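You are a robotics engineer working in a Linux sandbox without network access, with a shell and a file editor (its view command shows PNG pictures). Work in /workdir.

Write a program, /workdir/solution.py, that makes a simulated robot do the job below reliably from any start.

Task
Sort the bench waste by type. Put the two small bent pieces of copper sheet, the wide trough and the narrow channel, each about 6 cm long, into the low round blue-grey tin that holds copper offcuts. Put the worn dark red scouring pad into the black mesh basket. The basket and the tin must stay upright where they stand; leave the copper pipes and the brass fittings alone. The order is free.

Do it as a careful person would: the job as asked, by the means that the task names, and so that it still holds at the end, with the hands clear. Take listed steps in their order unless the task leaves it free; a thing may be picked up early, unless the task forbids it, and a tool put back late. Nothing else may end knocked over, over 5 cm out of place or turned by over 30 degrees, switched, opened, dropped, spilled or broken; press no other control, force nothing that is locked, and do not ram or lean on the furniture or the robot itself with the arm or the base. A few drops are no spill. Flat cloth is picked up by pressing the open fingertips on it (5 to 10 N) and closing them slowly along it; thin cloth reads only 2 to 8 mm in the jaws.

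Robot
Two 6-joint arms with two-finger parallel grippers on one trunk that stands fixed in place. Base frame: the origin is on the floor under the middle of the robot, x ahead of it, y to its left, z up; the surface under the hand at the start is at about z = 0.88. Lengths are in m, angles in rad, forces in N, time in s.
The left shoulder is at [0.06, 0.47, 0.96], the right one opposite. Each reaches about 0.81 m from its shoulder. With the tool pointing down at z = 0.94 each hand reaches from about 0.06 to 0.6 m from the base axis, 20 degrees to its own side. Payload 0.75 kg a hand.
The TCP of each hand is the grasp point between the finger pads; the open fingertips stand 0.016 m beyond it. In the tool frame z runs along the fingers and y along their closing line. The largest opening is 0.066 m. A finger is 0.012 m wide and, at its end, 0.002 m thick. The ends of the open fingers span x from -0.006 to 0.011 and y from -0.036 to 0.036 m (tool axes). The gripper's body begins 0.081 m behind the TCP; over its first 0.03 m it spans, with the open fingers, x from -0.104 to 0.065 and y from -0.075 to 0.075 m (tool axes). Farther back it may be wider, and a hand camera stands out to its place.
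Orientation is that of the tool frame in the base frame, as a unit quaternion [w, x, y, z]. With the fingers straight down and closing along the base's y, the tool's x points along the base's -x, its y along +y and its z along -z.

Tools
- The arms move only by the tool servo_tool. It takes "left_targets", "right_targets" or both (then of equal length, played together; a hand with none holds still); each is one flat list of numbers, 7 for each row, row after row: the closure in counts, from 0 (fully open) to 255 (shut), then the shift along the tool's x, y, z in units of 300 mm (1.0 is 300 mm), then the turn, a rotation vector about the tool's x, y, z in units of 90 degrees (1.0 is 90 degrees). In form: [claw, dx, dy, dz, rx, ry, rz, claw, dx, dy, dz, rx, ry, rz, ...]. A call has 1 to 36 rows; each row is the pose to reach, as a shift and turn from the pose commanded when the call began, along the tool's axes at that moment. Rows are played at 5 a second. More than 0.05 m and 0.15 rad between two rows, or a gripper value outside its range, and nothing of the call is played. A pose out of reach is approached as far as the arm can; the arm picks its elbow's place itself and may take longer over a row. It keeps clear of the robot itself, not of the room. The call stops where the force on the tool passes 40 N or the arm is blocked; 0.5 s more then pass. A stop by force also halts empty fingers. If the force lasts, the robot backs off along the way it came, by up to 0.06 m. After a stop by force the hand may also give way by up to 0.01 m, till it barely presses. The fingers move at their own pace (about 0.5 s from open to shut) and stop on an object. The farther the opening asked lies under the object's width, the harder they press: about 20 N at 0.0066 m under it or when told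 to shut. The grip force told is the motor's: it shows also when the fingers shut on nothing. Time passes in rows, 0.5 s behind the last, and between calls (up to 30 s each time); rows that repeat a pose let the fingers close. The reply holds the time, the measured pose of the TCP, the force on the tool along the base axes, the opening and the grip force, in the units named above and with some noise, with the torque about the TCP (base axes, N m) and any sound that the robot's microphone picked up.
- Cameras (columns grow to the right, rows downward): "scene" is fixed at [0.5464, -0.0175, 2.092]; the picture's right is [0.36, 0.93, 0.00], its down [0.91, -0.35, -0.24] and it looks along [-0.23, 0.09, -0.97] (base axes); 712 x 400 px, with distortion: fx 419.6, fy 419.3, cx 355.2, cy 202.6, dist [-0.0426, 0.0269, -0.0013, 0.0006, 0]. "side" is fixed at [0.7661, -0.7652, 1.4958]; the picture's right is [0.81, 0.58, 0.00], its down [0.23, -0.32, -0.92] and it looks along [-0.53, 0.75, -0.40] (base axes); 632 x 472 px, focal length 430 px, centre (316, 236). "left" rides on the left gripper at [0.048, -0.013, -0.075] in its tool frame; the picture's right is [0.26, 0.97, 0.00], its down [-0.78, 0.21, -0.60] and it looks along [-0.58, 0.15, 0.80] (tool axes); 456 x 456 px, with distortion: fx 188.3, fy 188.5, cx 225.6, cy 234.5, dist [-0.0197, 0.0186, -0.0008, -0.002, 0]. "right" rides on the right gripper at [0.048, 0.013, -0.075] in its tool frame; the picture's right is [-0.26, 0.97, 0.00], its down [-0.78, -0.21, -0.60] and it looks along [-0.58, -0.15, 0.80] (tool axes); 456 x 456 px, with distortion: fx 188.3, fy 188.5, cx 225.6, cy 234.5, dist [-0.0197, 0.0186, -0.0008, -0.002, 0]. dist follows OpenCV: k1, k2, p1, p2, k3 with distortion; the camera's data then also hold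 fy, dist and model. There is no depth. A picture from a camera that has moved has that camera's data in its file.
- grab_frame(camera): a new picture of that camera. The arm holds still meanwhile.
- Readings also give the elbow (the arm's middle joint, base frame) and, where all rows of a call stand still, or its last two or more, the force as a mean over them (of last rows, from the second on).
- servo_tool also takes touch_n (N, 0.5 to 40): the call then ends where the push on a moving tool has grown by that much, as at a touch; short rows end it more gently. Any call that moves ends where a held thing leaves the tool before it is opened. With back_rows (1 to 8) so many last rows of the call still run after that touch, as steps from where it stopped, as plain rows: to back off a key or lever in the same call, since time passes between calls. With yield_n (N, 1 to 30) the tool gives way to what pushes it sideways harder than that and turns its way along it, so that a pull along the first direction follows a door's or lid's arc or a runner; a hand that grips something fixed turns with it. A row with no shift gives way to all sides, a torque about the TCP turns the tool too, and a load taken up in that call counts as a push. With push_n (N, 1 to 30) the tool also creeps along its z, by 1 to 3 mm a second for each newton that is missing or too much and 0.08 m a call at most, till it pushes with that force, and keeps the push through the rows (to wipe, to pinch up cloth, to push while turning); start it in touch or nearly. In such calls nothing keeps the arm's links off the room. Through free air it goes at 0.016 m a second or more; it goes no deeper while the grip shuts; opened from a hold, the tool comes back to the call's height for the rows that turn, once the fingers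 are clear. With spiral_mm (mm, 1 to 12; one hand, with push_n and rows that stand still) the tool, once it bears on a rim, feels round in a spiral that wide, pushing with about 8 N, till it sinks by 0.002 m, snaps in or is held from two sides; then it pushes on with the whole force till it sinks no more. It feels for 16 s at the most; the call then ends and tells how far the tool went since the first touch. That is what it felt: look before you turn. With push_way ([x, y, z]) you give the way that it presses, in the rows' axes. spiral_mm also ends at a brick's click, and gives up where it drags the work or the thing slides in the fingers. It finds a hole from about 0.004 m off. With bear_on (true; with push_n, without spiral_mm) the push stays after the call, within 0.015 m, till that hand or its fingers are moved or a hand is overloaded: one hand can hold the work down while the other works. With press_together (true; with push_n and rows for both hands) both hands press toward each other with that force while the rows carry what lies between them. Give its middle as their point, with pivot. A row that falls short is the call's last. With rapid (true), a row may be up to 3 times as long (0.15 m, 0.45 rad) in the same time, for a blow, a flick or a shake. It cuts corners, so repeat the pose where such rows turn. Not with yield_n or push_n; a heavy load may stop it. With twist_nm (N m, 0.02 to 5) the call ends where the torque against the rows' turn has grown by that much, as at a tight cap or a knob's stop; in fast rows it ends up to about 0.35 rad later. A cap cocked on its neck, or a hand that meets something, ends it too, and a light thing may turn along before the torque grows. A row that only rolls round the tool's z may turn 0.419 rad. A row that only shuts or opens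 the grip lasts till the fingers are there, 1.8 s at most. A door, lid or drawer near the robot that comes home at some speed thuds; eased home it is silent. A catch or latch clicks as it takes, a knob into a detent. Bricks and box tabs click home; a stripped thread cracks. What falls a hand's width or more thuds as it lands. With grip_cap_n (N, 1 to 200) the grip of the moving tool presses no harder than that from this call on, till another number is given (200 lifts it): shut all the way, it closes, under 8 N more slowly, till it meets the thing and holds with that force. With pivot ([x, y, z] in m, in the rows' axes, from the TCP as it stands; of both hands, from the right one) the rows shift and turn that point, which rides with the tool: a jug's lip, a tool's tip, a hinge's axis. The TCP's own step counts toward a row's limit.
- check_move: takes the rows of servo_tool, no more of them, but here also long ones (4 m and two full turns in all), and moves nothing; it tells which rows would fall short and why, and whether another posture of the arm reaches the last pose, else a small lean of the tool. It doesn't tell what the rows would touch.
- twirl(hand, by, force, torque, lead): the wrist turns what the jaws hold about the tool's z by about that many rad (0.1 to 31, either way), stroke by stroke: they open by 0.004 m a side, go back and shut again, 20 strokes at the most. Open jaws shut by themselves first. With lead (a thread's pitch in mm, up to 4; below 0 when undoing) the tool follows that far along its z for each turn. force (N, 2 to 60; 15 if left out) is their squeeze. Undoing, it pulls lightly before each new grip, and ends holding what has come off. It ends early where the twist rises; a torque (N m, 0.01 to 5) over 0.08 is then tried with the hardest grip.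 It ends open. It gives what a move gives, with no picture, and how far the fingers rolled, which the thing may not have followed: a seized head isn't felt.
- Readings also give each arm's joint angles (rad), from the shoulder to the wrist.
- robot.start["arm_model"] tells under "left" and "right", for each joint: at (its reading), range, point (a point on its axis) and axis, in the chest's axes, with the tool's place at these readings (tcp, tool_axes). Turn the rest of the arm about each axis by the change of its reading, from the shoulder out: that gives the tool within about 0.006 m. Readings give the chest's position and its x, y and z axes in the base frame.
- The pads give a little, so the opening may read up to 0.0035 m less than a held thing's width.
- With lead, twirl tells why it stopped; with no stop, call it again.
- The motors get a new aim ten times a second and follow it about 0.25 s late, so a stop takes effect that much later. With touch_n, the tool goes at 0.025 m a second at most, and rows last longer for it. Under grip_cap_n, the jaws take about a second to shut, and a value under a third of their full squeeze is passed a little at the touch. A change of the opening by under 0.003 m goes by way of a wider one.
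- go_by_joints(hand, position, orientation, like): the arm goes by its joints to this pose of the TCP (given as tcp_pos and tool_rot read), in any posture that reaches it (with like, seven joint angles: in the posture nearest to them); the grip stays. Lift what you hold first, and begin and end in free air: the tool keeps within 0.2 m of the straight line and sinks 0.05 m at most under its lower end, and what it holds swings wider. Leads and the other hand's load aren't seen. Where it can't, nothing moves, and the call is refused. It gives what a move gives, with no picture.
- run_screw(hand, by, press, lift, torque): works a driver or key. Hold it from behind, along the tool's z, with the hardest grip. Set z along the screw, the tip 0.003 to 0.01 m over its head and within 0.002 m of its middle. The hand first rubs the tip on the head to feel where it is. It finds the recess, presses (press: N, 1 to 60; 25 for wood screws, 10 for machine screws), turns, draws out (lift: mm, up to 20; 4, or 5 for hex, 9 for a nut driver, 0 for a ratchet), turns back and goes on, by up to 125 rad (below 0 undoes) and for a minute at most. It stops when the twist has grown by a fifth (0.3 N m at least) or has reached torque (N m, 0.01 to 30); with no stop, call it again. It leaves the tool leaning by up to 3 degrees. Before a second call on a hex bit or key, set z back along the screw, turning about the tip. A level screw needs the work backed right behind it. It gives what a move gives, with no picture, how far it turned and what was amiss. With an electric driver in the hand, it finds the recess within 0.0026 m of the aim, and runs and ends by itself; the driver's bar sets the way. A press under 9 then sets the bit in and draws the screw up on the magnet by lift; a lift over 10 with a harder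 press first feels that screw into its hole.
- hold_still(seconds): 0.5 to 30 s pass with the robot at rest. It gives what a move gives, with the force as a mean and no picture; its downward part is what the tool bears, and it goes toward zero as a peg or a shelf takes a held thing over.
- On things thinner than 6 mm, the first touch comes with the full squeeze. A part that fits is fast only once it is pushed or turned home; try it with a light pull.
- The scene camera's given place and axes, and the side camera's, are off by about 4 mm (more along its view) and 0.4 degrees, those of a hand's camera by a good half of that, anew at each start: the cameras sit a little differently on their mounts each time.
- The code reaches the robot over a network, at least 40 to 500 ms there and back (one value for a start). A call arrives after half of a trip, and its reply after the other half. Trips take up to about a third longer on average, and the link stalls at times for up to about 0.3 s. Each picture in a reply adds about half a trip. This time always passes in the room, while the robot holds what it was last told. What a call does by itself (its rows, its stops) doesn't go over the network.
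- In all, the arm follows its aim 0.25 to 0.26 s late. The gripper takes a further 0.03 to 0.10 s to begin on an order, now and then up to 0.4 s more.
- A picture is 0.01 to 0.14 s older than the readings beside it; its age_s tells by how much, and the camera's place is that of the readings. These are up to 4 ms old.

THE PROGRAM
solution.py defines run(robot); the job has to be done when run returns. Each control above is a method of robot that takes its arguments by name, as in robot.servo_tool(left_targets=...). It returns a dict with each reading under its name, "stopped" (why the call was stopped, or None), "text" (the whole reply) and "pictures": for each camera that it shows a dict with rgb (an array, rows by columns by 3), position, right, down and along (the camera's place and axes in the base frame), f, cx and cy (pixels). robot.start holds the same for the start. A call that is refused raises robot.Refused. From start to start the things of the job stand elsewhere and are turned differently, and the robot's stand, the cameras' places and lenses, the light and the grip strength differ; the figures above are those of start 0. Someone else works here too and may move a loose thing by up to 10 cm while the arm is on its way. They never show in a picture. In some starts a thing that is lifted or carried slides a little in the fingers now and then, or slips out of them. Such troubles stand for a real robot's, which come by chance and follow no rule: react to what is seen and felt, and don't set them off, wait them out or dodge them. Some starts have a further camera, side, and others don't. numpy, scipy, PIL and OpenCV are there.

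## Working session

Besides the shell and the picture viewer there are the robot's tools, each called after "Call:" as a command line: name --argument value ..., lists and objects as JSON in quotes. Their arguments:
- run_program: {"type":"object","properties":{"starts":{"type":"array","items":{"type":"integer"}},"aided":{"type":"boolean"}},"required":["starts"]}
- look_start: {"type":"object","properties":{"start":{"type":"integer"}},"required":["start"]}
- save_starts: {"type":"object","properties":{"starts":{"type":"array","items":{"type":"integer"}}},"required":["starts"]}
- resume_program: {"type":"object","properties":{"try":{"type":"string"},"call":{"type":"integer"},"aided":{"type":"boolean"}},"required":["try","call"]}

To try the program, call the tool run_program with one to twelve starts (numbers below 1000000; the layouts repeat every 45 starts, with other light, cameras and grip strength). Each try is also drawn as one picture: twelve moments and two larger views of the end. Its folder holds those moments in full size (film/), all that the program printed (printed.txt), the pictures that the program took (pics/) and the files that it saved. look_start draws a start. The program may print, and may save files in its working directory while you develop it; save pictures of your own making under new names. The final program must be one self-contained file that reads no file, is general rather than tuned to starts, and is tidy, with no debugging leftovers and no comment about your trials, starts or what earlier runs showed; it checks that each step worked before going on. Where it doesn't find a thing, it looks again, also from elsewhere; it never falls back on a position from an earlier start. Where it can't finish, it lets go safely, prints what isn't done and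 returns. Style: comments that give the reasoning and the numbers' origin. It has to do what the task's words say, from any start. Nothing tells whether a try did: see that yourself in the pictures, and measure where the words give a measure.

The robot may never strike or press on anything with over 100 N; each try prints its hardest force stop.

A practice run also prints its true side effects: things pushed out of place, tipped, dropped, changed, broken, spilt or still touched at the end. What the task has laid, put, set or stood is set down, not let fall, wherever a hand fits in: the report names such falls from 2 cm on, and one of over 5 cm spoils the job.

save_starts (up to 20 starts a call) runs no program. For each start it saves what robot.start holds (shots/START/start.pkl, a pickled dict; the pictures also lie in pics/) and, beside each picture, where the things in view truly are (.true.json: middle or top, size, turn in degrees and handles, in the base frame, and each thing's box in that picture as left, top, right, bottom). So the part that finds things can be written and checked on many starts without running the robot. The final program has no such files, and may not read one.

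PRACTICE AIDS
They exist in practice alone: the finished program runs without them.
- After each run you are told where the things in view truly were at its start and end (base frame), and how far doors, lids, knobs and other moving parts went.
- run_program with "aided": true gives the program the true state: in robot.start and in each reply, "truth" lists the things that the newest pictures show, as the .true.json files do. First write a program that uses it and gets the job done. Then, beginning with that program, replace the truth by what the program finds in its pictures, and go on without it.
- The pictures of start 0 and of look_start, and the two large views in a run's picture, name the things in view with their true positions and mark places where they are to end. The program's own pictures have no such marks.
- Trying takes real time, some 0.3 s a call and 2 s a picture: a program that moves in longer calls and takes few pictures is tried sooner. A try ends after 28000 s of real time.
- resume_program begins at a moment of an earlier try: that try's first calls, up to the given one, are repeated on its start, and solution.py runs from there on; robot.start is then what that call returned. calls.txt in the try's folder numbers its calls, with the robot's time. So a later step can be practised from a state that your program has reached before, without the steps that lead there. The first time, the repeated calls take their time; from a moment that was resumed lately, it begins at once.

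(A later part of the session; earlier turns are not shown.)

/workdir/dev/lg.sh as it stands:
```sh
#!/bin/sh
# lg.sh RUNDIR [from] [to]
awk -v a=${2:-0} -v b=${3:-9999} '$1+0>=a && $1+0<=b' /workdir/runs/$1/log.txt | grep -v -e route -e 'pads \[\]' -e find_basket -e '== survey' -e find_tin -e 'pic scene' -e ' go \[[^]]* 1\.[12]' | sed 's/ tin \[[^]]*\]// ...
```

Call:
run_program --starts '[11,12,15,16,19,23,24,25]' --aided true

```text
start 11: the program ran to its end; ended at 245 s after 132 calls; force stops 0; side effects: none; picture: runs/029_start11/film.png
truly, at the start (base frame, m): copper trough middle [0.531, -0.003, 0.884], turned 174.0 degrees; scrap tin middle [0.312, -0.168, 0.903], turned 29.0 degrees; copper channel middle [0.569, -0.082, 0.884], turned 3.0 degrees; scouring pad middle [0.281, -0.042, 0.886]; waste paper basket middle [0.423, 0.212, 1.025], turned 86.0 degrees; wire brush middle [0.26, 0.62, 0.9], turned -88.0 degrees; copper boiler plate middle [0.499, 0.56, 0.883], turned -90.0 degrees; steel parts tray middle [0.54, -0.56, 0.891], turned 0.0 degrees; pipe offcut middle [0.32, -0.182, 0.887], turned 29.0 degrees; pipe offcut middle [0.312, -0.167, 0.887], turned 29.0 degrees; union nut on the bent pipe middle [0.525, -0.264, 0.885], turned -90.0 degrees; pen middle [0.3, -0.78, 0.885], turned -85.0 degrees; index card middle [0.385, -0.765, 0.88], turned -87.0 degrees; pipe offcut middle [0.304, -0.153, 0.887], turned 29.0 degrees; timer dial middle [0.621, 0.586, 0.918], turned to 0.0 degrees (shut 0.0, open 120.0); steel cab side middle [0.497, 0.73, 0.881], turned -90.0 degrees
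truly, at the end (base frame, m): copper trough middle [0.305, -0.172, 0.892], turned -136.0 degrees; scrap tin middle [0.312, -0.169, 0.903], turned 29.0 degrees; copper channel middle [0.294, -0.158, 0.895], turned 41.0 degrees; scouring pad middle [0.399, 0.251, 0.89]; waste paper basket middle [0.423, 0.212, 1.025], turned 86.0 degrees; wire brush middle [0.26, 0.62, 0.9], turned -88.0 degrees; pen middle [0.3, -0.78, 0.885], turned -85.0 degrees; index card middle [0.385, -0.765, 0.88], turned -87.0 degrees; copper boiler plate middle [0.499, 0.56, 0.883], turned -90.0 degrees; pump lever middle [0.584, -0.78, 1.033], turned to -0.0 degrees (shut 0.0, open 30.0); steel parts tray middle [0.54, -0.56, 0.891], turned 0.0 degrees; steel cab side middle [0.497, 0.73, 0.881], turned -90.0 degrees
truly, parts that move: timer dial turns from 0 (shut) to 120 (open) degrees: 0 at the start, 0 to 0 on the way, 0 at the end; pump lever turns from 0 (shut) to 30 (open) degrees: -0 at the start, -0 to -0 on the way, -0 at the end; valve adjuster turns from -180 (shut) to 180 (open) degrees: 0 at the start, 0 to 0 on the way, -0 at the end; bath lid turns from 0 (shut) to 105 (open) degrees: -0 at the start, -0 to -0 on the way, -0 at the end; valve adjuster turns from -180 (shut) to 180 (open) degrees: 0 at the start, 0 to 0 on the way, 0 at the end; valve adjuster turns from -180 (shut) to 180 (open) degrees: -0 at the start, -0 to -0 on the way, -0 at the end; valve lever turns from 0 (shut) to 60 (open) degrees: -0 at the start, -0 to -0 on the way, -0 at the end
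Looking again: no channel where it was seen.
All sorted.

start 12: the program ran to its end; ended at 229 s after 141 calls; force stops 0; side effects: none; picture: runs/029_start12/film.png
truly, at the start (base frame, m): copper trough middle [0.582, -0.071, 0.884], turned -82.0 degrees; scrap tin middle [0.364, -0.281, 0.903], turned 113.0 degrees; copper channel middle [0.513, -0.135, 0.884], turned 169.0 degrees; scouring pad middle [0.332, -0.097, 0.886]; waste paper basket middle [0.404, 0.268, 1.025], turned -84.0 degrees; wire brush middle [0.31, 0.57, 0.9], turned -88.0 degrees; pipe offcut middle [0.348, -0.288, 0.887], turned 113.0 degrees; pipe offcut middle [0.363, -0.281, 0.887], turned 113.0 degrees; pipe offcut middle [0.379, -0.274, 0.887], turned 113.0 degrees; copper boiler plate middle [0.549, 0.51, 0.883], turned -90.0 degrees; steel parts tray middle [0.59, -0.61, 0.891], turned 0.0 degrees; steel cab side middle [0.547, 0.68, 0.881], turned -90.0 degrees; pressure gauge middle [0.602, -0.267, 0.89], turned -89.0 degrees; bent copper pipe middle [0.61, -0.333, 0.887], turned -90.0 degrees; pen middle [0.35, -0.83, 0.885], turned -85.0 degrees; timer dial middle [0.671, 0.536, 0.918], turned to 0.0 degrees (shut 0.0, open 120.0)
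truly, at the end (base frame, m): copper trough middle [0.357, -0.283, 0.895], turned -69.0 degrees; scrap tin middle [0.361, -0.279, 0.903], turned 112.0 degrees; copper channel middle [0.358, -0.272, 0.896], turned 164.0 degrees; scouring pad middle [0.358, 0.271, 0.89]; waste paper basket middle [0.404, 0.268, 1.025], turned -84.0 degrees; wire brush middle [0.31, 0.57, 0.9], turned -88.0 degrees; vice jaw middle [0.264, 0.9, 0.948], slid to 0.0 (shut 0.0, open 0.08); pen middle [0.35, -0.83, 0.885], turned -85.0 degrees
truly, parts that move: timer dial turns from 0 (shut) to 120 (open) degrees: 0 at the start, 0 to 0 on the way, 0 at the end; vice jaw slides from 0 (shut) to 80 (open) mm: 0 at the start, 0 to 0 on the way, 0 at the end; valve adjuster turns from -180 (shut) to 180 (open) degrees: 0 at the start, 0 to 0 on the way, 0 at the end; valve adjuster turns from -180 (shut) to 180 (open) degrees: -0 at the start, -0 to -0 on the way, -0 at the end; valve adjuster turns from -180 (shut) to 180 (open) degrees: 0 at the start, 0 to 0 on the way, -0 at the end; pump lever turns from 0 (shut) to 30 (open) degrees: -0 at the start, -0 to -0 on the way, -0 at the end; valve lever turns from 0 (shut) to 60 (open) degrees: -0 at the start, -0 to -0 on the way, -0 at the end
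Carrying the trough: stopped in row 4 (right hand): the held thing left the tool; the commanded pose is now the measured one.
Looking again: the trough is not in the hand.
Looking again: no channel where it was seen.
All sorted.

start 15: the program ran to its end; ended at 166 s after 111 calls; force stops 0; side effects: none; picture: runs/029_start15/film.png
truly, at the start (base frame, m): copper trough middle [0.486, -0.071, 0.884], turned -167.0 degrees; scrap tin middle [0.394, -0.278, 0.903], turned 98.0 degrees; copper channel middle [0.546, -0.162, 0.884], turned 70.0 degrees; scouring pad middle [0.292, -0.117, 0.886]; waste paper basket middle [0.392, 0.174, 1.025], turned 72.0 degrees; wire brush middle [0.26, 0.52, 0.9], turned -88.0 degrees; copper boiler plate middle [0.499, 0.46, 0.883], turned -90.0 degrees; pipe offcut middle [0.377, -0.28, 0.887], turned 98.0 degrees; pipe offcut middle [0.393, -0.278, 0.887], turned 98.0 degrees; pipe offcut middle [0.41, -0.275, 0.887], turned 98.0 degrees; union nut on the gauge pipe middle [0.483, -0.306, 0.886], turned -89.0 degrees; union nut on the bent pipe middle [0.525, -0.364, 0.885], turned -90.0 degrees; steel cab side middle [0.497, 0.63, 0.881], turned -90.0 degrees; pressure gauge middle [0.552, -0.317, 0.89], turned -89.0 degrees; bent copper pipe middle [0.56, -0.383, 0.887], turned -90.0 degrees; thick copper pipe middle [0.544, -0.295, 0.887], turned -90.0 degrees
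truly, at the end (base frame, m): copper trough middle [0.398, -0.278, 0.894], turned -176.0 degrees; scrap tin middle [0.394, -0.278, 0.903], turned 99.0 degrees; copper channel middle [0.384, -0.275, 0.897], turned 135.0 degrees; scouring pad middle [0.368, 0.201, 0.89]; waste paper basket middle [0.392, 0.174, 1.025], turned 72.0 degrees; wire brush middle [0.26, 0.52, 0.9], turned -88.0 degrees; vice jaw middle [0.214, 0.85, 0.948], slid to 0.0 (shut 0.0, open 0.08); steel cab side middle [0.497, 0.63, 0.881], turned -90.0 degrees; copper boiler plate middle [0.499, 0.46, 0.883], turned -90.0 degrees; vice screw bar middle [0.135, 0.85, 0.926], turned to 0.0 degrees (shut 0.0, open 200.0); steel parts tray middle [0.54, -0.66, 0.891], turned 0.0 degrees
truly, parts that move: vice jaw slides from 0 (shut) to 80 (open) mm: 0 at the start, 0 to 0 on the way, 0 at the end; vice screw bar turns from 0 (shut) to 200 (open) degrees: 0 at the start, 0 to 0 on the way, 0 at the end; bath lid turns from 0 (shut) to 105 (open) degrees: -0 at the start, -0 to -0 on the way, -0 at the end; valve adjuster turns from -180 (shut) to 180 (open) degrees: 0 at the start, 0 to 0 on the way, -0 at the end; timer dial turns from 0 (shut) to 120 (open) degrees: 0 at the start, 0 to 0 on the way, 0 at the end; start button slides from 0 (shut) to 3 (open) mm: -0 at the start, -0 to -0 on the way, -0 at the end; valve adjuster turns from -180 (shut) to 180 (open) degrees: 0 at the start, 0 to 0 on the way, 0 at the end; valve adjuster turns from -180 (shut) to 180 (open) degrees: -0 at the start, -0 to -0 on the way, -0 at the end
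Looking again: no channel where it was seen.
All sorted.

start 16: the program ran to its end; ended at 175 s after 98 calls; force stops 0; side effects: none; picture: runs/029_start16/film.png
truly, at the start (base frame, m): copper trough middle [0.46, -0.036, 0.884], turned -93.0 degrees; scrap tin middle [0.333, -0.301, 0.903], turned 159.0 degrees; copper channel middle [0.548, -0.091, 0.884], turned -172.0 degrees; scouring pad middle [0.254, -0.156, 0.886]; waste paper basket middle [0.376, 0.234, 1.025], turned 99.0 degrees; wire brush middle [0.26, 0.57, 0.9], turned -88.0 degrees; pipe offcut middle [0.326, -0.317, 0.887], turned 159.0 degrees; pipe offcut middle [0.332, -0.301, 0.887], turned 159.0 degrees; pipe offcut middle [0.338, -0.285, 0.887], turned 159.0 degrees; copper boiler plate middle [0.499, 0.51, 0.883], turned -90.0 degrees; union nut on the bent pipe middle [0.525, -0.314, 0.885], turned -90.0 degrees; steel parts tray middle [0.54, -0.61, 0.891], turned 0.0 degrees; steel cab side middle [0.497, 0.68, 0.881], turned -90.0 degrees; timer dial middle [0.621, 0.536, 0.918], turned to 0.0 degrees (shut 0.0, open 120.0); bent copper pipe middle [0.56, -0.333, 0.887], turned -90.0 degrees; pressure gauge middle [0.552, -0.267, 0.89], turned -89.0 degrees
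truly, at the end (base frame, m): copper trough middle [0.33, -0.308, 0.892], turned -67.0 degrees; scrap tin middle [0.333, -0.301, 0.903], turned 159.0 degrees; copper channel middle [0.325, -0.305, 0.9], turned -167.0 degrees; scouring pad middle [0.347, 0.254, 0.89]; waste paper basket middle [0.376, 0.234, 1.025], turned 99.0 degrees; wire brush middle [0.26, 0.57, 0.9], turned -88.0 degrees; copper boiler plate middle [0.499, 0.51, 0.883], turned -90.0 degrees; steel cab side middle [0.497, 0.68, 0.881], turned -90.0 degrees; pen middle [0.3, -0.83, 0.885], turned -85.0 degrees; steel parts tray middle [0.54, -0.61, 0.891], turned 0.0 degrees; index card middle [0.385, -0.815, 0.88], turned -87.0 degrees; pump lever middle [0.584, -0.83, 1.033], turned to -0.0 degrees (shut 0.0, open 30.0)
truly, parts that move: timer dial turns from 0 (shut) to 120 (open) degrees: 0 at the start, 0 to 0 on the way, 0 at the end; vice jaw slides from 0 (shut) to 80 (open) mm: 0 at the start, 0 to 0 on the way, 0 at the end; pump lever turns from 0 (shut) to 30 (open) degrees: -0 at the start, -0 to -0 on the way, -0 at the end; bath lid turns from 0 (shut) to 105 (open) degrees: -0 at the start, -0 to -0 on the way, -0 at the end; valve adjuster turns from -180 (shut) to 180 (open) degrees: 0 at the start, 0 to 0 on the way, 0 at the end; valve adjuster turns from -180 (shut) to 180 (open) degrees: -0 at the start, -0 to -0 on the way, -0 at the end; valve adjuster turns from -180 (shut) to 180 (open) degrees: 0 at the start, 0 to 0 on the way, 0 at the end; valve lever turns from 0 (shut) to 60 (open) degrees: -0 at the start, -0 to -0 on the way, -0 at the end
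All sorted.

start 19: the program ran to its end; ended at 151 s after 90 calls; force stops 0; side effects: none; picture: runs/029_start19/film.png
truly, at the start (base frame, m): copper trough middle [0.584, -0.068, 0.884], turned 121.0 degrees; scrap tin middle [0.417, -0.301, 0.903], turned -63.0 degrees; copper channel middle [0.658, -0.195, 0.884], turned 6.0 degrees; scouring pad middle [0.426, -0.088, 0.886]; waste paper basket middle [0.472, 0.177, 1.025], turned -148.0 degrees; wire brush middle [0.36, 0.52, 0.9], turned -88.0 degrees; pipe offcut middle [0.402, -0.309, 0.887], turned -63.0 degrees; pipe offcut middle [0.418, -0.301, 0.887], turned -63.0 degrees; pipe offcut middle [0.433, -0.293, 0.887], turned -63.0 degrees; copper boiler plate middle [0.599, 0.46, 0.883], turned -90.0 degrees; steel cab side middle [0.597, 0.63, 0.881], turned -90.0 degrees; vice jaw middle [0.314, 0.85, 0.948], slid to 0.0 (shut 0.0, open 0.08); union nut on the bent pipe middle [0.625, -0.364, 0.885], turned -90.0 degrees; vice screw bar middle [0.235, 0.85, 0.926], turned to 0.0 degrees (shut 0.0, open 200.0)
truly, at the end (base frame, m): copper trough middle [0.415, -0.307, 0.888], turned 70.0 degrees; scrap tin middle [0.416, -0.301, 0.903], turned -63.0 degrees; copper channel middle [0.409, -0.296, 0.896], turned 1.0 degrees; scouring pad middle [0.425, 0.201, 0.89]; waste paper basket middle [0.472, 0.177, 1.025], turned -148.0 degrees; wire brush middle [0.36, 0.52, 0.9], turned -88.0 degrees; vice jaw middle [0.314, 0.85, 0.948], slid to 0.0 (shut 0.0, open 0.08); vice screw bar middle [0.235, 0.85, 0.926], turned to 0.0 degrees (shut 0.0, open 200.0)
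truly, parts that move: vice jaw slides from 0 (shut) to 80 (open) mm: 0 at the start, 0 to 0 on the way, 0 at the end; vice screw bar turns from 0 (shut) to 200 (open) degrees: 0 at the start, 0 to 0 on the way, 0 at the end; valve adjuster turns from -180 (shut) to 180 (open) degrees: 0 at the start, 0 to 0 on the way, 0 at the end; valve adjuster turns from -180 (shut) to 180 (open) degrees: -0 at the start, -0 to -0 on the way, -0 at the end; valve adjuster turns from -180 (shut) to 180 (open) degrees: 0 at the start, 0 to 0 on the way, -0 at the end; timer dial turns from 0 (shut) to 120 (open) degrees: 0 at the start, 0 to 0 on the way, 0 at the end
All sorted.

start 23: the program ran to its end; ended at 251 s after 141 calls; force stops 0; side effects: none; picture: runs/029_start23/film.png
truly, at the start (base frame, m): copper trough middle [0.555, -0.036, 0.884], turned -23.0 degrees; scrap tin middle [0.373, -0.297, 0.903], turned -69.0 degrees; copper channel middle [0.535, -0.127, 0.884], turned -127.0 degrees; scouring pad middle [0.4, 0.03, 0.886]; waste paper basket middle [0.383, 0.258, 1.025], turned -9.0 degrees; wire brush middle [0.31, 0.57, 0.9], turned -88.0 degrees; pipe offcut middle [0.358, -0.303, 0.887], turned -69.0 degrees; pipe offcut middle [0.374, -0.297, 0.887], turned -69.0 degrees; pipe offcut middle [0.389, -0.291, 0.887], turned -69.0 degrees; copper boiler plate middle [0.549, 0.51, 0.883], turned -90.0 degrees; union nut on the bent pipe middle [0.575, -0.314, 0.885], turned -90.0 degrees; steel parts tray middle [0.59, -0.61, 0.891], turned 0.0 degrees; steel cab side middle [0.547, 0.68, 0.881], turned -90.0 degrees; pressure gauge middle [0.602, -0.267, 0.89], turned -89.0 degrees; bent copper pipe middle [0.61, -0.333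, 0.887], turned -90.0 degrees; timer dial middle [0.671, 0.536, 0.918], turned to 0.0 degrees (shut 0.0, open 120.0)
truly, at the end (base frame, m): copper trough middle [0.376, -0.292, 0.889], turned -101.0 degrees; scrap tin middle [0.373, -0.297, 0.903], turned -69.0 degrees; copper channel middle [0.366, -0.302, 0.895], turned -155.0 degrees; scouring pad middle [0.345, 0.262, 0.89]; waste paper basket middle [0.383, 0.259, 1.025], turned -10.0 degrees; wire brush middle [0.31, 0.57, 0.9], turned -88.0 degrees; vice jaw middle [0.264, 0.9, 0.948], slid to 0.0 (shut 0.0, open 0.08); pen middle [0.35, -0.83, 0.885], turned -85.0 degrees; copper boiler plate middle [0.549, 0.51, 0.883], turned -90.0 degrees
truly, parts that move: timer dial turns from 0 (shut) to 120 (open) degrees: 0 at the start, 0 to 0 on the way, 0 at the end; vice jaw slides from 0 (shut) to 80 (open) mm: 0 at the start, 0 to 0 on the way, 0 at the end; valve adjuster turns from -180 (shut) to 180 (open) degrees: 0 at the start, 0 to 0 on the way, -0 at the end; valve adjuster turns from -180 (shut) to 180 (open) degrees: 0 at the start, 0 to 0 on the way, 0 at the end; valve adjuster turns from -180 (shut) to 180 (open) degrees: -0 at the start, -0 to -0 on the way, -0 at the end
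Carrying the trough: stopped in row 11 (right hand): the held thing left the tool; the commanded pose is now the measured one.
Looking again: the trough is not in the hand.
Carrying the channel: stopped in row 4 (right hand): the held thing left the tool; the commanded pose is now the measured one.
Looking again: the channel is not in the hand.
Not done: a copper piece was not set down in the tin, nor is it seen on the bench.

start 24: the program ran to its end; ended at 304 s after 185 calls; force stops 0; side effects: none; picture: runs/029_start24/film.png
truly, at the start (base frame, m): copper trough middle [0.505, -0.017, 0.884], turned -156.0 degrees; scrap tin middle [0.344, -0.368, 0.903], turned -78.0 degrees; copper channel middle [0.549, -0.102, 0.884], turned 110.0 degrees; scouring pad middle [0.315, -0.148, 0.886]; waste paper basket middle [0.433, 0.188, 1.025], turned -102.0 degrees; wire brush middle [0.26, 0.52, 0.9], turned -88.0 degrees; pipe offcut middle [0.328, -0.372, 0.887], turned -78.0 degrees; pipe offcut middle [0.345, -0.368, 0.887], turned -78.0 degrees; pipe offcut middle [0.361, -0.365, 0.887], turned -78.0 degrees; copper boiler plate middle [0.499, 0.46, 0.883], turned -90.0 degrees; union nut on the bent pipe middle [0.525, -0.364, 0.885], turned -90.0 degrees; steel cab side middle [0.497, 0.63, 0.881], turned -90.0 degrees; pressure gauge middle [0.552, -0.317, 0.89], turned -89.0 degrees; bent copper pipe middle [0.56, -0.383, 0.887], turned -90.0 degrees; thick copper pipe middle [0.544, -0.295, 0.887], turned -90.0 degrees; timer dial middle [0.621, 0.486, 0.918], turned to 0.0 degrees (shut 0.0, open 120.0)
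truly, at the end (base frame, m): copper trough middle [0.334, -0.366, 0.893], turned 169.0 degrees; scrap tin middle [0.342, -0.368, 0.903], turned -78.0 degrees; copper channel middle [0.332, -0.365, 0.902], turned 153.0 degrees; scouring pad middle [0.403, 0.211, 0.89]; waste paper basket middle [0.433, 0.188, 1.025], turned -102.0 degrees; wire brush middle [0.26, 0.52, 0.9], turned -88.0 degrees; vice jaw middle [0.214, 0.85, 0.948], slid to 0.0 (shut 0.0, open 0.08); steel cab side middle [0.497, 0.63, 0.881], turned -90.0 degrees; vice screw bar middle [0.135, 0.85, 0.926], turned to 0.0 degrees (shut 0.0, open 200.0); copper boiler plate middle [0.499, 0.46, 0.883], turned -90.0 degrees; steel parts tray middle [0.54, -0.66, 0.891], turned 0.0 degrees
truly, parts that move: timer dial turns from 0 (shut) to 120 (open) degrees: 0 at the start, 0 to 0 on the way, 0 at the end; vice jaw slides from 0 (shut) to 80 (open) mm: 0 at the start, 0 to 0 on the way, 0 at the end; vice screw bar turns from 0 (shut) to 200 (open) degrees: 0 at the start, 0 to 0 on the way, 0 at the end; bath lid turns from 0 (shut) to 105 (open) degrees: -0 at the start, -0 to -0 on the way, -0 at the end; start button slides from 0 (shut) to 3 (open) mm: -0 at the start, -0 to -0 on the way, -0 at the end; valve adjuster turns from -180 (shut) to 180 (open) degrees: 0 at the start, 0 to 0 on the way, -0 at the end; valve adjuster turns from -180 (shut) to 180 (open) degrees: 0 at the start, 0 to 0 on the way, 0 at the end; valve adjuster turns from -180 (shut) to 180 (open) degrees: -0 at the start, -0 to -0 on the way, -0 at the end
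Carrying the channel: stopped in row 4 (right hand): the held thing left the tool; the commanded pose is now the measured one.
Looking again: the channel is not in the hand.
Carrying the channel: stopped in row 5 (right hand): the held thing left the tool; the commanded pose is now the measured one.
Looking again: the channel is not in the hand.
Carrying the channel: stopped in row 8 (right hand): the held thing left the tool; the commanded pose is now the measured one.
All sorted.

start 25: the program ran to its end; ended at 225 s after 140 calls; force stops 0; side effects: none; picture: runs/029_start25/film.png
truly, at the start (base frame, m): copper trough middle [0.605, -0.065, 0.884], turned -87.0 degrees; scrap tin middle [0.346, -0.262, 0.903], turned -41.0 degrees; copper channel middle [0.522, -0.041, 0.884], turned -14.0 degrees; scouring pad middle [0.321, -0.11, 0.886]; waste paper basket middle [0.395, 0.21, 1.025], turned 102.0 degrees; wire brush middle [0.31, 0.57, 0.9], turned -88.0 degrees; pipe offcut middle [0.347, -0.262, 0.887], turned -41.0 degrees; pipe offcut middle [0.358, -0.249, 0.887], turned -41.0 degrees; copper boiler plate middle [0.549, 0.51, 0.883], turned -90.0 degrees; union nut on the bent pipe middle [0.575, -0.314, 0.885], turned -90.0 degrees; union nut on the gauge pipe middle [0.533, -0.256, 0.886], turned -89.0 degrees; steel parts tray middle [0.59, -0.61, 0.891], turned 0.0 degrees; steel cab side middle [0.547, 0.68, 0.881], turned -90.0 degrees; pressure gauge middle [0.602, -0.267, 0.89], turned -89.0 degrees; bent copper pipe middle [0.61, -0.333, 0.887], turned -90.0 degrees; timer dial middle [0.671, 0.536, 0.918], turned to 0.0 degrees (shut 0.0, open 120.0)
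truly, at the end (base frame, m): copper trough middle [0.348, -0.264, 0.893], turned -45.0 degrees; scrap tin middle [0.346, -0.262, 0.903], turned -41.0 degrees; copper channel middle [0.341, -0.281, 0.895], turned 9.0 degrees; scouring pad middle [0.367, 0.239, 0.89]; waste paper basket middle [0.395, 0.21, 1.025], turned 102.0 degrees; wire brush middle [0.31, 0.57, 0.9], turned -88.0 degrees; vice jaw middle [0.264, 0.9, 0.948], slid to 0.0 (shut 0.0, open 0.08); pen middle [0.35, -0.83, 0.885], turned -85.0 degrees
truly, parts that move: timer dial turns from 0 (shut) to 120 (open) degrees: 0 at the start, 0 to 0 on the way, 0 at the end; vice jaw slides from 0 (shut) to 80 (open) mm: 0 at the start, 0 to 0 on the way, 0 at the end; valve adjuster turns from -180 (shut) to 180 (open) degrees: 0 at the start, 0 to 0 on the way, -0 at the end; valve adjuster turns from -180 (shut) to 180 (open) degrees: 0 at the start, 0 to 0 on the way, 0 at the end; valve adjuster turns from -180 (shut) to 180 (open) degrees: -0 at the start, -0 to -0 on the way, -0 at the end; valve spindle slides from 0 (shut) to 2 (open) mm: -0 at the start, -0 to -0 on the way, -0 at the end
Carrying the pad: stopped in row 6 (left hand): the held thing left the tool; the commanded pose is now the measured one.
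Looking again: the pad is not in the hand.
All sorted.
```

```bash
cd /workdir; sh dev/lg.sh 029_start23 | sed -n '/== carry trough/,$p' | grep -v -e plan_grip -e pieces | cut -c1-125| grep -B3 -A12 'row 11'; echo; sh dev/lg.sh 029_start24 | grep -v -e plan_grip | grep -B6 -A22 'row 8 (' | cut -c1-125 | tail -32; python3 dev/gs.py ch 029;  python3 dev/gs.py tr 029
```

```text
 97.9 pic right call 59 trough [0.571, -0.048, 0.949] channel [0.535, -0.127, 0.884]
 97.9 in_hand [True, -0.015] 
 97.9 == put_in_tin
101.1 STOP call 60 stopped in row 11 (right hand): the held thing left the tool
101.1 r go [ 0.389 -0.267 0.967] err [11. 10. -3.] F [-12. -8. -3.] g 0.0002 
101.1 PRINT Carrying the trough: stopped in row 11 (right hand): the held thing left the tool
101.1 pic right call 61 trough [0.374, -0.295, 0.889] channel [0.535, -0.127, 0.884]
101.1 in_hand [False, -0.016] 
101.1 PRINT Looking again: the trough is not in the hand.
105.0 pic side call 64 trough [0.374, -0.295, 0.889] channel [0.535, -0.127, 0.884]
109.7 pic left call 66 trough [0.374, -0.295, 0.889] channel [0.535, -0.127, 0.884]
116.8 pic left call 69 trough [0.374, -0.295, 0.889] channel [0.535, -0.127, 0.884]
123.9 pic right call 72 trough [0.374, -0.295, 0.889] channel [0.535, -0.127, 0.884]
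131.1 pic right call 75 trough [0.374, -0.295, 0.889] channel [0.535, -0.127, 0.884]
134.8 == carry channel(0.5250 -0.1175 a70 s0.81) Touch(right c0.02 tilt22 hd70 d0.537 gap0.051)
140.8 r go [ 0.531 -0.113 0.962] err [ 1. -2. -6.] F [-19. -13. -3.] g 0.0509 
140.8 pic right call 78 trough [0.374, -0.295, 0.889] channel [0.535, -0.127, 0.884]
143.0 r go [ 0.547 -0.115 0.917] err [-1. 0. -0.] F [-18. -13. -1.] g 0.0542 

238.7 pieces [channel(0.4785 -0.1400 a110 s0.85), channel(0.4905 -0.1265 a175 s0.25)] 
241.1 r go [ 0.48 -0.139 0.892] err [-0. -0. -1.] F [3. 3. 5.] g 0.0515 
246.7 r land [ 0.478 -0.14 0.878] low 0.868 891.8 885.4 882.4 878.9 878.4 878.4 878.4 F [3. 1. 9.]
249.0 r jaws [ 0.478 -0.14 0.878] F [-16. -14. 2.] g 0.0151 28.3
250.7 r go [ 0.483 -0.135 0.953] err [ 0. 1. -2.] F [ 4. 4. -6.] g 0.0152 
250.7 == put_in_tin
253.0 STOP call 149 stopped in row 8 (right hand): the held thing left the tool
253.0 TEXT heard: thud
253.0 r go [ 0.439 -0.281 0.983] err [ 81. 103. 13.] F [-12. -7. -5.] g 0.0 
253.0 PRINT Carrying the channel: stopped in row 8 (right hand): the held thing left the tool
253.0 pic right call 150 trough [0.335, -0.367, 0.894] channel [0.461, -0.255, 0.884]
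253.0 in_hand [True, 0.015] 
253.0 == put_in_tin
255.0 r go [ 0.36 -0.381 0.97 ] err [ 3. 2. -0.] F [12. 4. 4.] g 0.0 
255.0 pic right call 152 trough [0.335, -0.367, 0.894] channel [0.461, -0.255, 0.884]
255.0 tin_below [[ 0.344 -0.371 0.88 ], 0.953] 
255.0 in_hand [False, 0.000] 
257.8 r go [ 0.343 -0.369 0.921] err [-1. 2. 2.] F [ 1. -1. 6.] g 0.0 
261.5 r land [ 0.34 -0.371 0.905] low 0.904 921.2 916.7 911.7 907.6 904.6 F [2. 1. 6.]
263.0 r jaws [ 0.34 -0.371 0.903] F [-7. -3. 0.] g 0.0118 0.7
265.1 r go [ 0.34 -0.37 0.974] err [-0. 0. 1.] F [-0. 1. -8.] g 0.0118 
268.0 pieces [channel(0.4600 -0.2650 a70 s0.80), channel(0.4500 -0.2450 a150 s0.18)] 
268.0 == carry channel(0.4600 -0.2650 a70 s0.80) Touch(right c0.25 tilt12 hd-80 d0.482 gap0.062)
273.3 r go [ 0.469 -0.264 0.962] err [ 3. -0. -4.] F [-12. -8. -2.] g 0.062 
273.3 pic right call 163 trough [0.335, -0.367, 0.894] channel [0.461, -0.255, 0.884]
273.3 pieces [channel(0.4600 -0.2575 a75 s0.85), channel(0.4750 -0.2755 a160 s0.36)] 1.1s
276.2 r go [ 0.462 -0.258 0.917] err [-2. -1. 1.] F [-13. -9. -3.] g 0.0542 
276.2 pic right call 165 trough [0.335, -0.367, 0.894] channel [0.461, -0.255, 0.884]
276.2 pieces [channel(0.4600 -0.2560 a75 s0.82), channel(0.4705 -0.2770 a155 s0.30)] 
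278.4 r go [ 0.461 -0.258 0.894] err [-0. 0. -1.] F [-12. -9. -1.] g 0.0542 
284.8 r land [ 0.461 -0.258 0.881] low 0.869 893.6 890.5 885.7 884.2 881.5 881.4 881.3 881.4 F [-8. -5. 4.]
286.9 r jaws [ 0.461 -0.258 0.881] F [-9. -7. 2.] g 0.0151 28.0
029s11    197 ch tilt 44 hd  10 skew   0 d0.559 lands [8]  off   9.4   7.5  gap [14.5] ok
029s12    189 ch tilt 12 hd  -5 skew -30 d0.511 lands [1]  off  -1.7  -3.2  gap [14.8] ok
029s15    128 ch tilt  0 hd -90 skew   0 d0.555 lands [0]  off   0.0   0.0  gap [15.4] ok
029s16    135 ch tilt 22 hd  25 skew   0 d0.557 lands [2]  off   8.2  -3.8  gap [14.7] ok
029s19    108 ch tilt 44 hd  20 skew   5 d0.533 lands [9, 8]  off   6.4   3.0  gap [14.9] ok
029s23    135 ch tilt 22 hd  60 skew -10 d0.542 lands [3]  off  14.9  -1.8  gap [14.5] LOST
029s23    190 ch tilt 30 hd  50 skew  -5 d0.512 lands [5]  off  13.4  -0.5  gap [15.0] ok
029s24    127 ch tilt 50 hd-260 skew -20 d0.560 lands [3]  off   8.9   4.5  gap [14.5] LOST
029s24    158 ch tilt 44 hd  90 skew -10 d0.547 lands [2]  off  11.0   6.0  gap [15.0] LOST
029s24    230 ch tilt  0 hd -70 skew   0 d0.549 lands [-2]  off   0.9  -3.5  gap [15.1] ok
029s24    268 ch tilt 12 hd -95 skew  10 d0.495 lands [1]  off   3.0   0.3  gap [15.1] ok
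029s25    192 ch tilt 37 hd   5 skew  10 d0.549 lands [5]  off  14.8  -3.3  gap [15.3] ok
029s11    132 tr tilt 44 hd  60 skew   5 d0.528 lands [6]  off   3.1   8.7  gap [0.5] ok
029s12     75 tr tilt 44 hd  -5 skew   0 d0.549 lands [-3, -3]  off   3.0 -11.8  gap [26.1, 33.9, 0.4] LOST
029s12    125 tr tilt 44 hd  10 skew  10 d0.525 lands [0]  off  -9.3 -12.6  gap [26.0, 33.3, 0.1] ok
029s15     69 tr tilt 22 hd  85 skew  10 d0.540 lands [2]  off   0.8   2.1  gap [25.7, 33.9, 0.4] ok
029s16     81 tr tilt 37 hd -20 skew  10 d0.558 lands [5]  off   2.3  -3.4  gap [26.1, 34.1, 0.4] ok
029s19     73 tr tilt 44 hd   5 skew   5 d0.555 lands [8]  off   7.5   5.4  gap [0.4] LOST
029s23     70 tr tilt 37 hd  40 skew   0 d0.553 lands [7]  off  15.2  -3.6  gap [26.4, 34.3, 0.5] ok
029s24     80 tr tilt 37 hd  75 skew -10 d0.535 lands [0]  off  -0.1   4.1  gap [26.3, 34.4, 0.9] ok
029s25    153 tr tilt 50 hd   0 skew  15 d0.562 lands [7]  off  10.0  -3.0  gap [0.5] ok
```

```bash
cd /workdir; grep -B4 -A6 STOP runs/029_start19/log.txt | sed 's/ dq \[[^]]*\]//' | cut -c1-150; for s in 11 12 15; do sh dev/lg.sh 029_start$s | grep -B7 'no channel' | grep -e 'pic ' -e '==' -e pieces | cut -c1-120; done; grep -h -A1 '== survey' runs/029_start1[125]/log.txt | grep -o 'channel [^]]*]' | uniq
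```

```text
 83.8   plan_grip Touch(right c0.09 tilt44 hd5 d0.555 gap0.051 q[ 0.81  0.82  1.02 -0.69  0.8   1.08]) 
 86.2 r go [ 0.591 -0.061  0.895] err [ 2. -1. -2.] F [-4. -3.  4.] g 0.0509 
 90.7 r land [ 0.591 -0.062  0.888] low 0.872 895.4 892.4 887.8 887.8 887.7 887.9 F [0. 3. 7.]
 92.5 r jaws [ 0.593 -0.062  0.891] F [-5. -6. -0.] g 0.0004 31.9
 92.5 STOP call 49 stopped in row 5 (right hand): the held thing left the tool; the commanded pose is now the measured one
 93.6 r jaws [ 0.593 -0.062  0.891] F [-3. -4.  0.] g 0.0004 32.1
 95.3 r go [ 0.594 -0.06   0.964] err [-1. -1.  9.] F [ 4.  4. -8.] g 0.0004 
 95.3   pic right call 52 trough [0.586, -0.053, 0.956] tin [0.417, -0.301, 0.903] channel [0.658, -0.195, 0.884] pad [0.425, 0.201, 0.89] basket [0.4
 95.3   in_hand [True, 0.011] 
 95.3 == put_in_tin
 95.3   pic scene call 53 trough [0.586, -0.053, 0.956] tin [0.417, -0.301, 0.903] channel [0.658, -0.195, 0.884] pad [0.425, 0.201, 0.89] basket [0.4
--
 98.9 r go [ 0.424 -0.306  0.97 ] err [-1.  0.  0.] F [16.  7.  1.] g 0.0002 
 98.9   pic right call 55 trough [0.411, -0.297, 0.969] tin [0.417, -0.301, 0.903] channel [0.658, -0.195, 0.884] pad [0.425, 0.201, 0.89] basket [0.4
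 98.9   tin_below [[ 0.417 -0.297  0.88 ], 0.986] 
 98.9   in_hand [True, 0.012] 
100.8 STOP call 56 stopped in row 5 (right hand): the held thing left the tool; the commanded pose is now the measured one
100.8 r go [ 0.416 -0.31   0.951] err [-1. -1. 13.] F [-9. -5. -6.] g 0.0 
102.5 r jaws [ 0.416 -0.309  0.952] F [-3. -2. -3.] g 0.0117 0.0
104.7 r go [ 0.417 -0.309  1.03 ] err [1. 0. 8.] F [ 1.  0. -9.] g 0.0117 
108.0 r go [ 0.284 -0.579  1.218] err [-2.  0. -5.] F [ 7. -2. 12.] g 0.0301 
108.0 == survey
108.0   pic scene call 60 trough [0.416, -0.306, 0.889] tin [0.416, -0.301, 0.903] channel [0.658, -0.195, 0.884] pad [0.425, 0.201, 0.89] basket [0.4
184.4 pic right call 97 trough [0.309, -0.173, 0.893] channel [0.569, -0.082, 0.884]
184.4 pieces [channel(0.5690 -0.0750 a10 s0.92), channel(0.5480 -0.0945 a70 s0.22)] 
186.9 pic right call 99 trough [0.309, -0.173, 0.893] channel [0.537, -0.019, 0.884]
186.9 pieces [channel(0.5795 -0.1035 a45 s0.03), channel(0.5765 -0.0840 a135 s0.03)] 
178.8 pic right call 110 trough [0.358, -0.28, 0.894] channel [0.513, -0.135, 0.884]
178.8 pieces [channel(0.5055 -0.1365 a5 s0.91), channel(0.5130 -0.1515 a70 s0.22)] 
181.1 pic right call 112 trough [0.358, -0.28, 0.894] channel [0.514, -0.193, 0.884]
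181.1 pieces [trough(0.5115 -0.1755 a75 s0.28), channel(0.4890 -0.1725 a105 s0.12)] 
119.0 pic right call 77 trough [0.392, -0.281, 0.894] channel [0.546, -0.162, 0.884]
119.0 pieces [channel(0.5460 -0.1635 a85 s0.92), channel(0.5295 -0.1680 a145 s0.22)] 
120.8 pic right call 79 trough [0.392, -0.281, 0.894] channel [0.494, -0.137, 0.884]
120.8 pieces [trough(0.5085 -0.1500 a140 s0.29), channel(0.5220 -0.1320 a0 s0.08)] 
channel [0.569, -0.082, 0.884]
channel [0.535, -0.014, 0.884]
channel [0.294, -0.158, 0.895]
channel [0.513, -0.135, 0.884]
channel [0.514, -0.193, 0.884]
channel [0.358, -0.272, 0.896]
channel [0.546, -0.162, 0.884]
channel [0.481, -0.131, 0.884]
channel [0.384, -0.275, 0.897]
```

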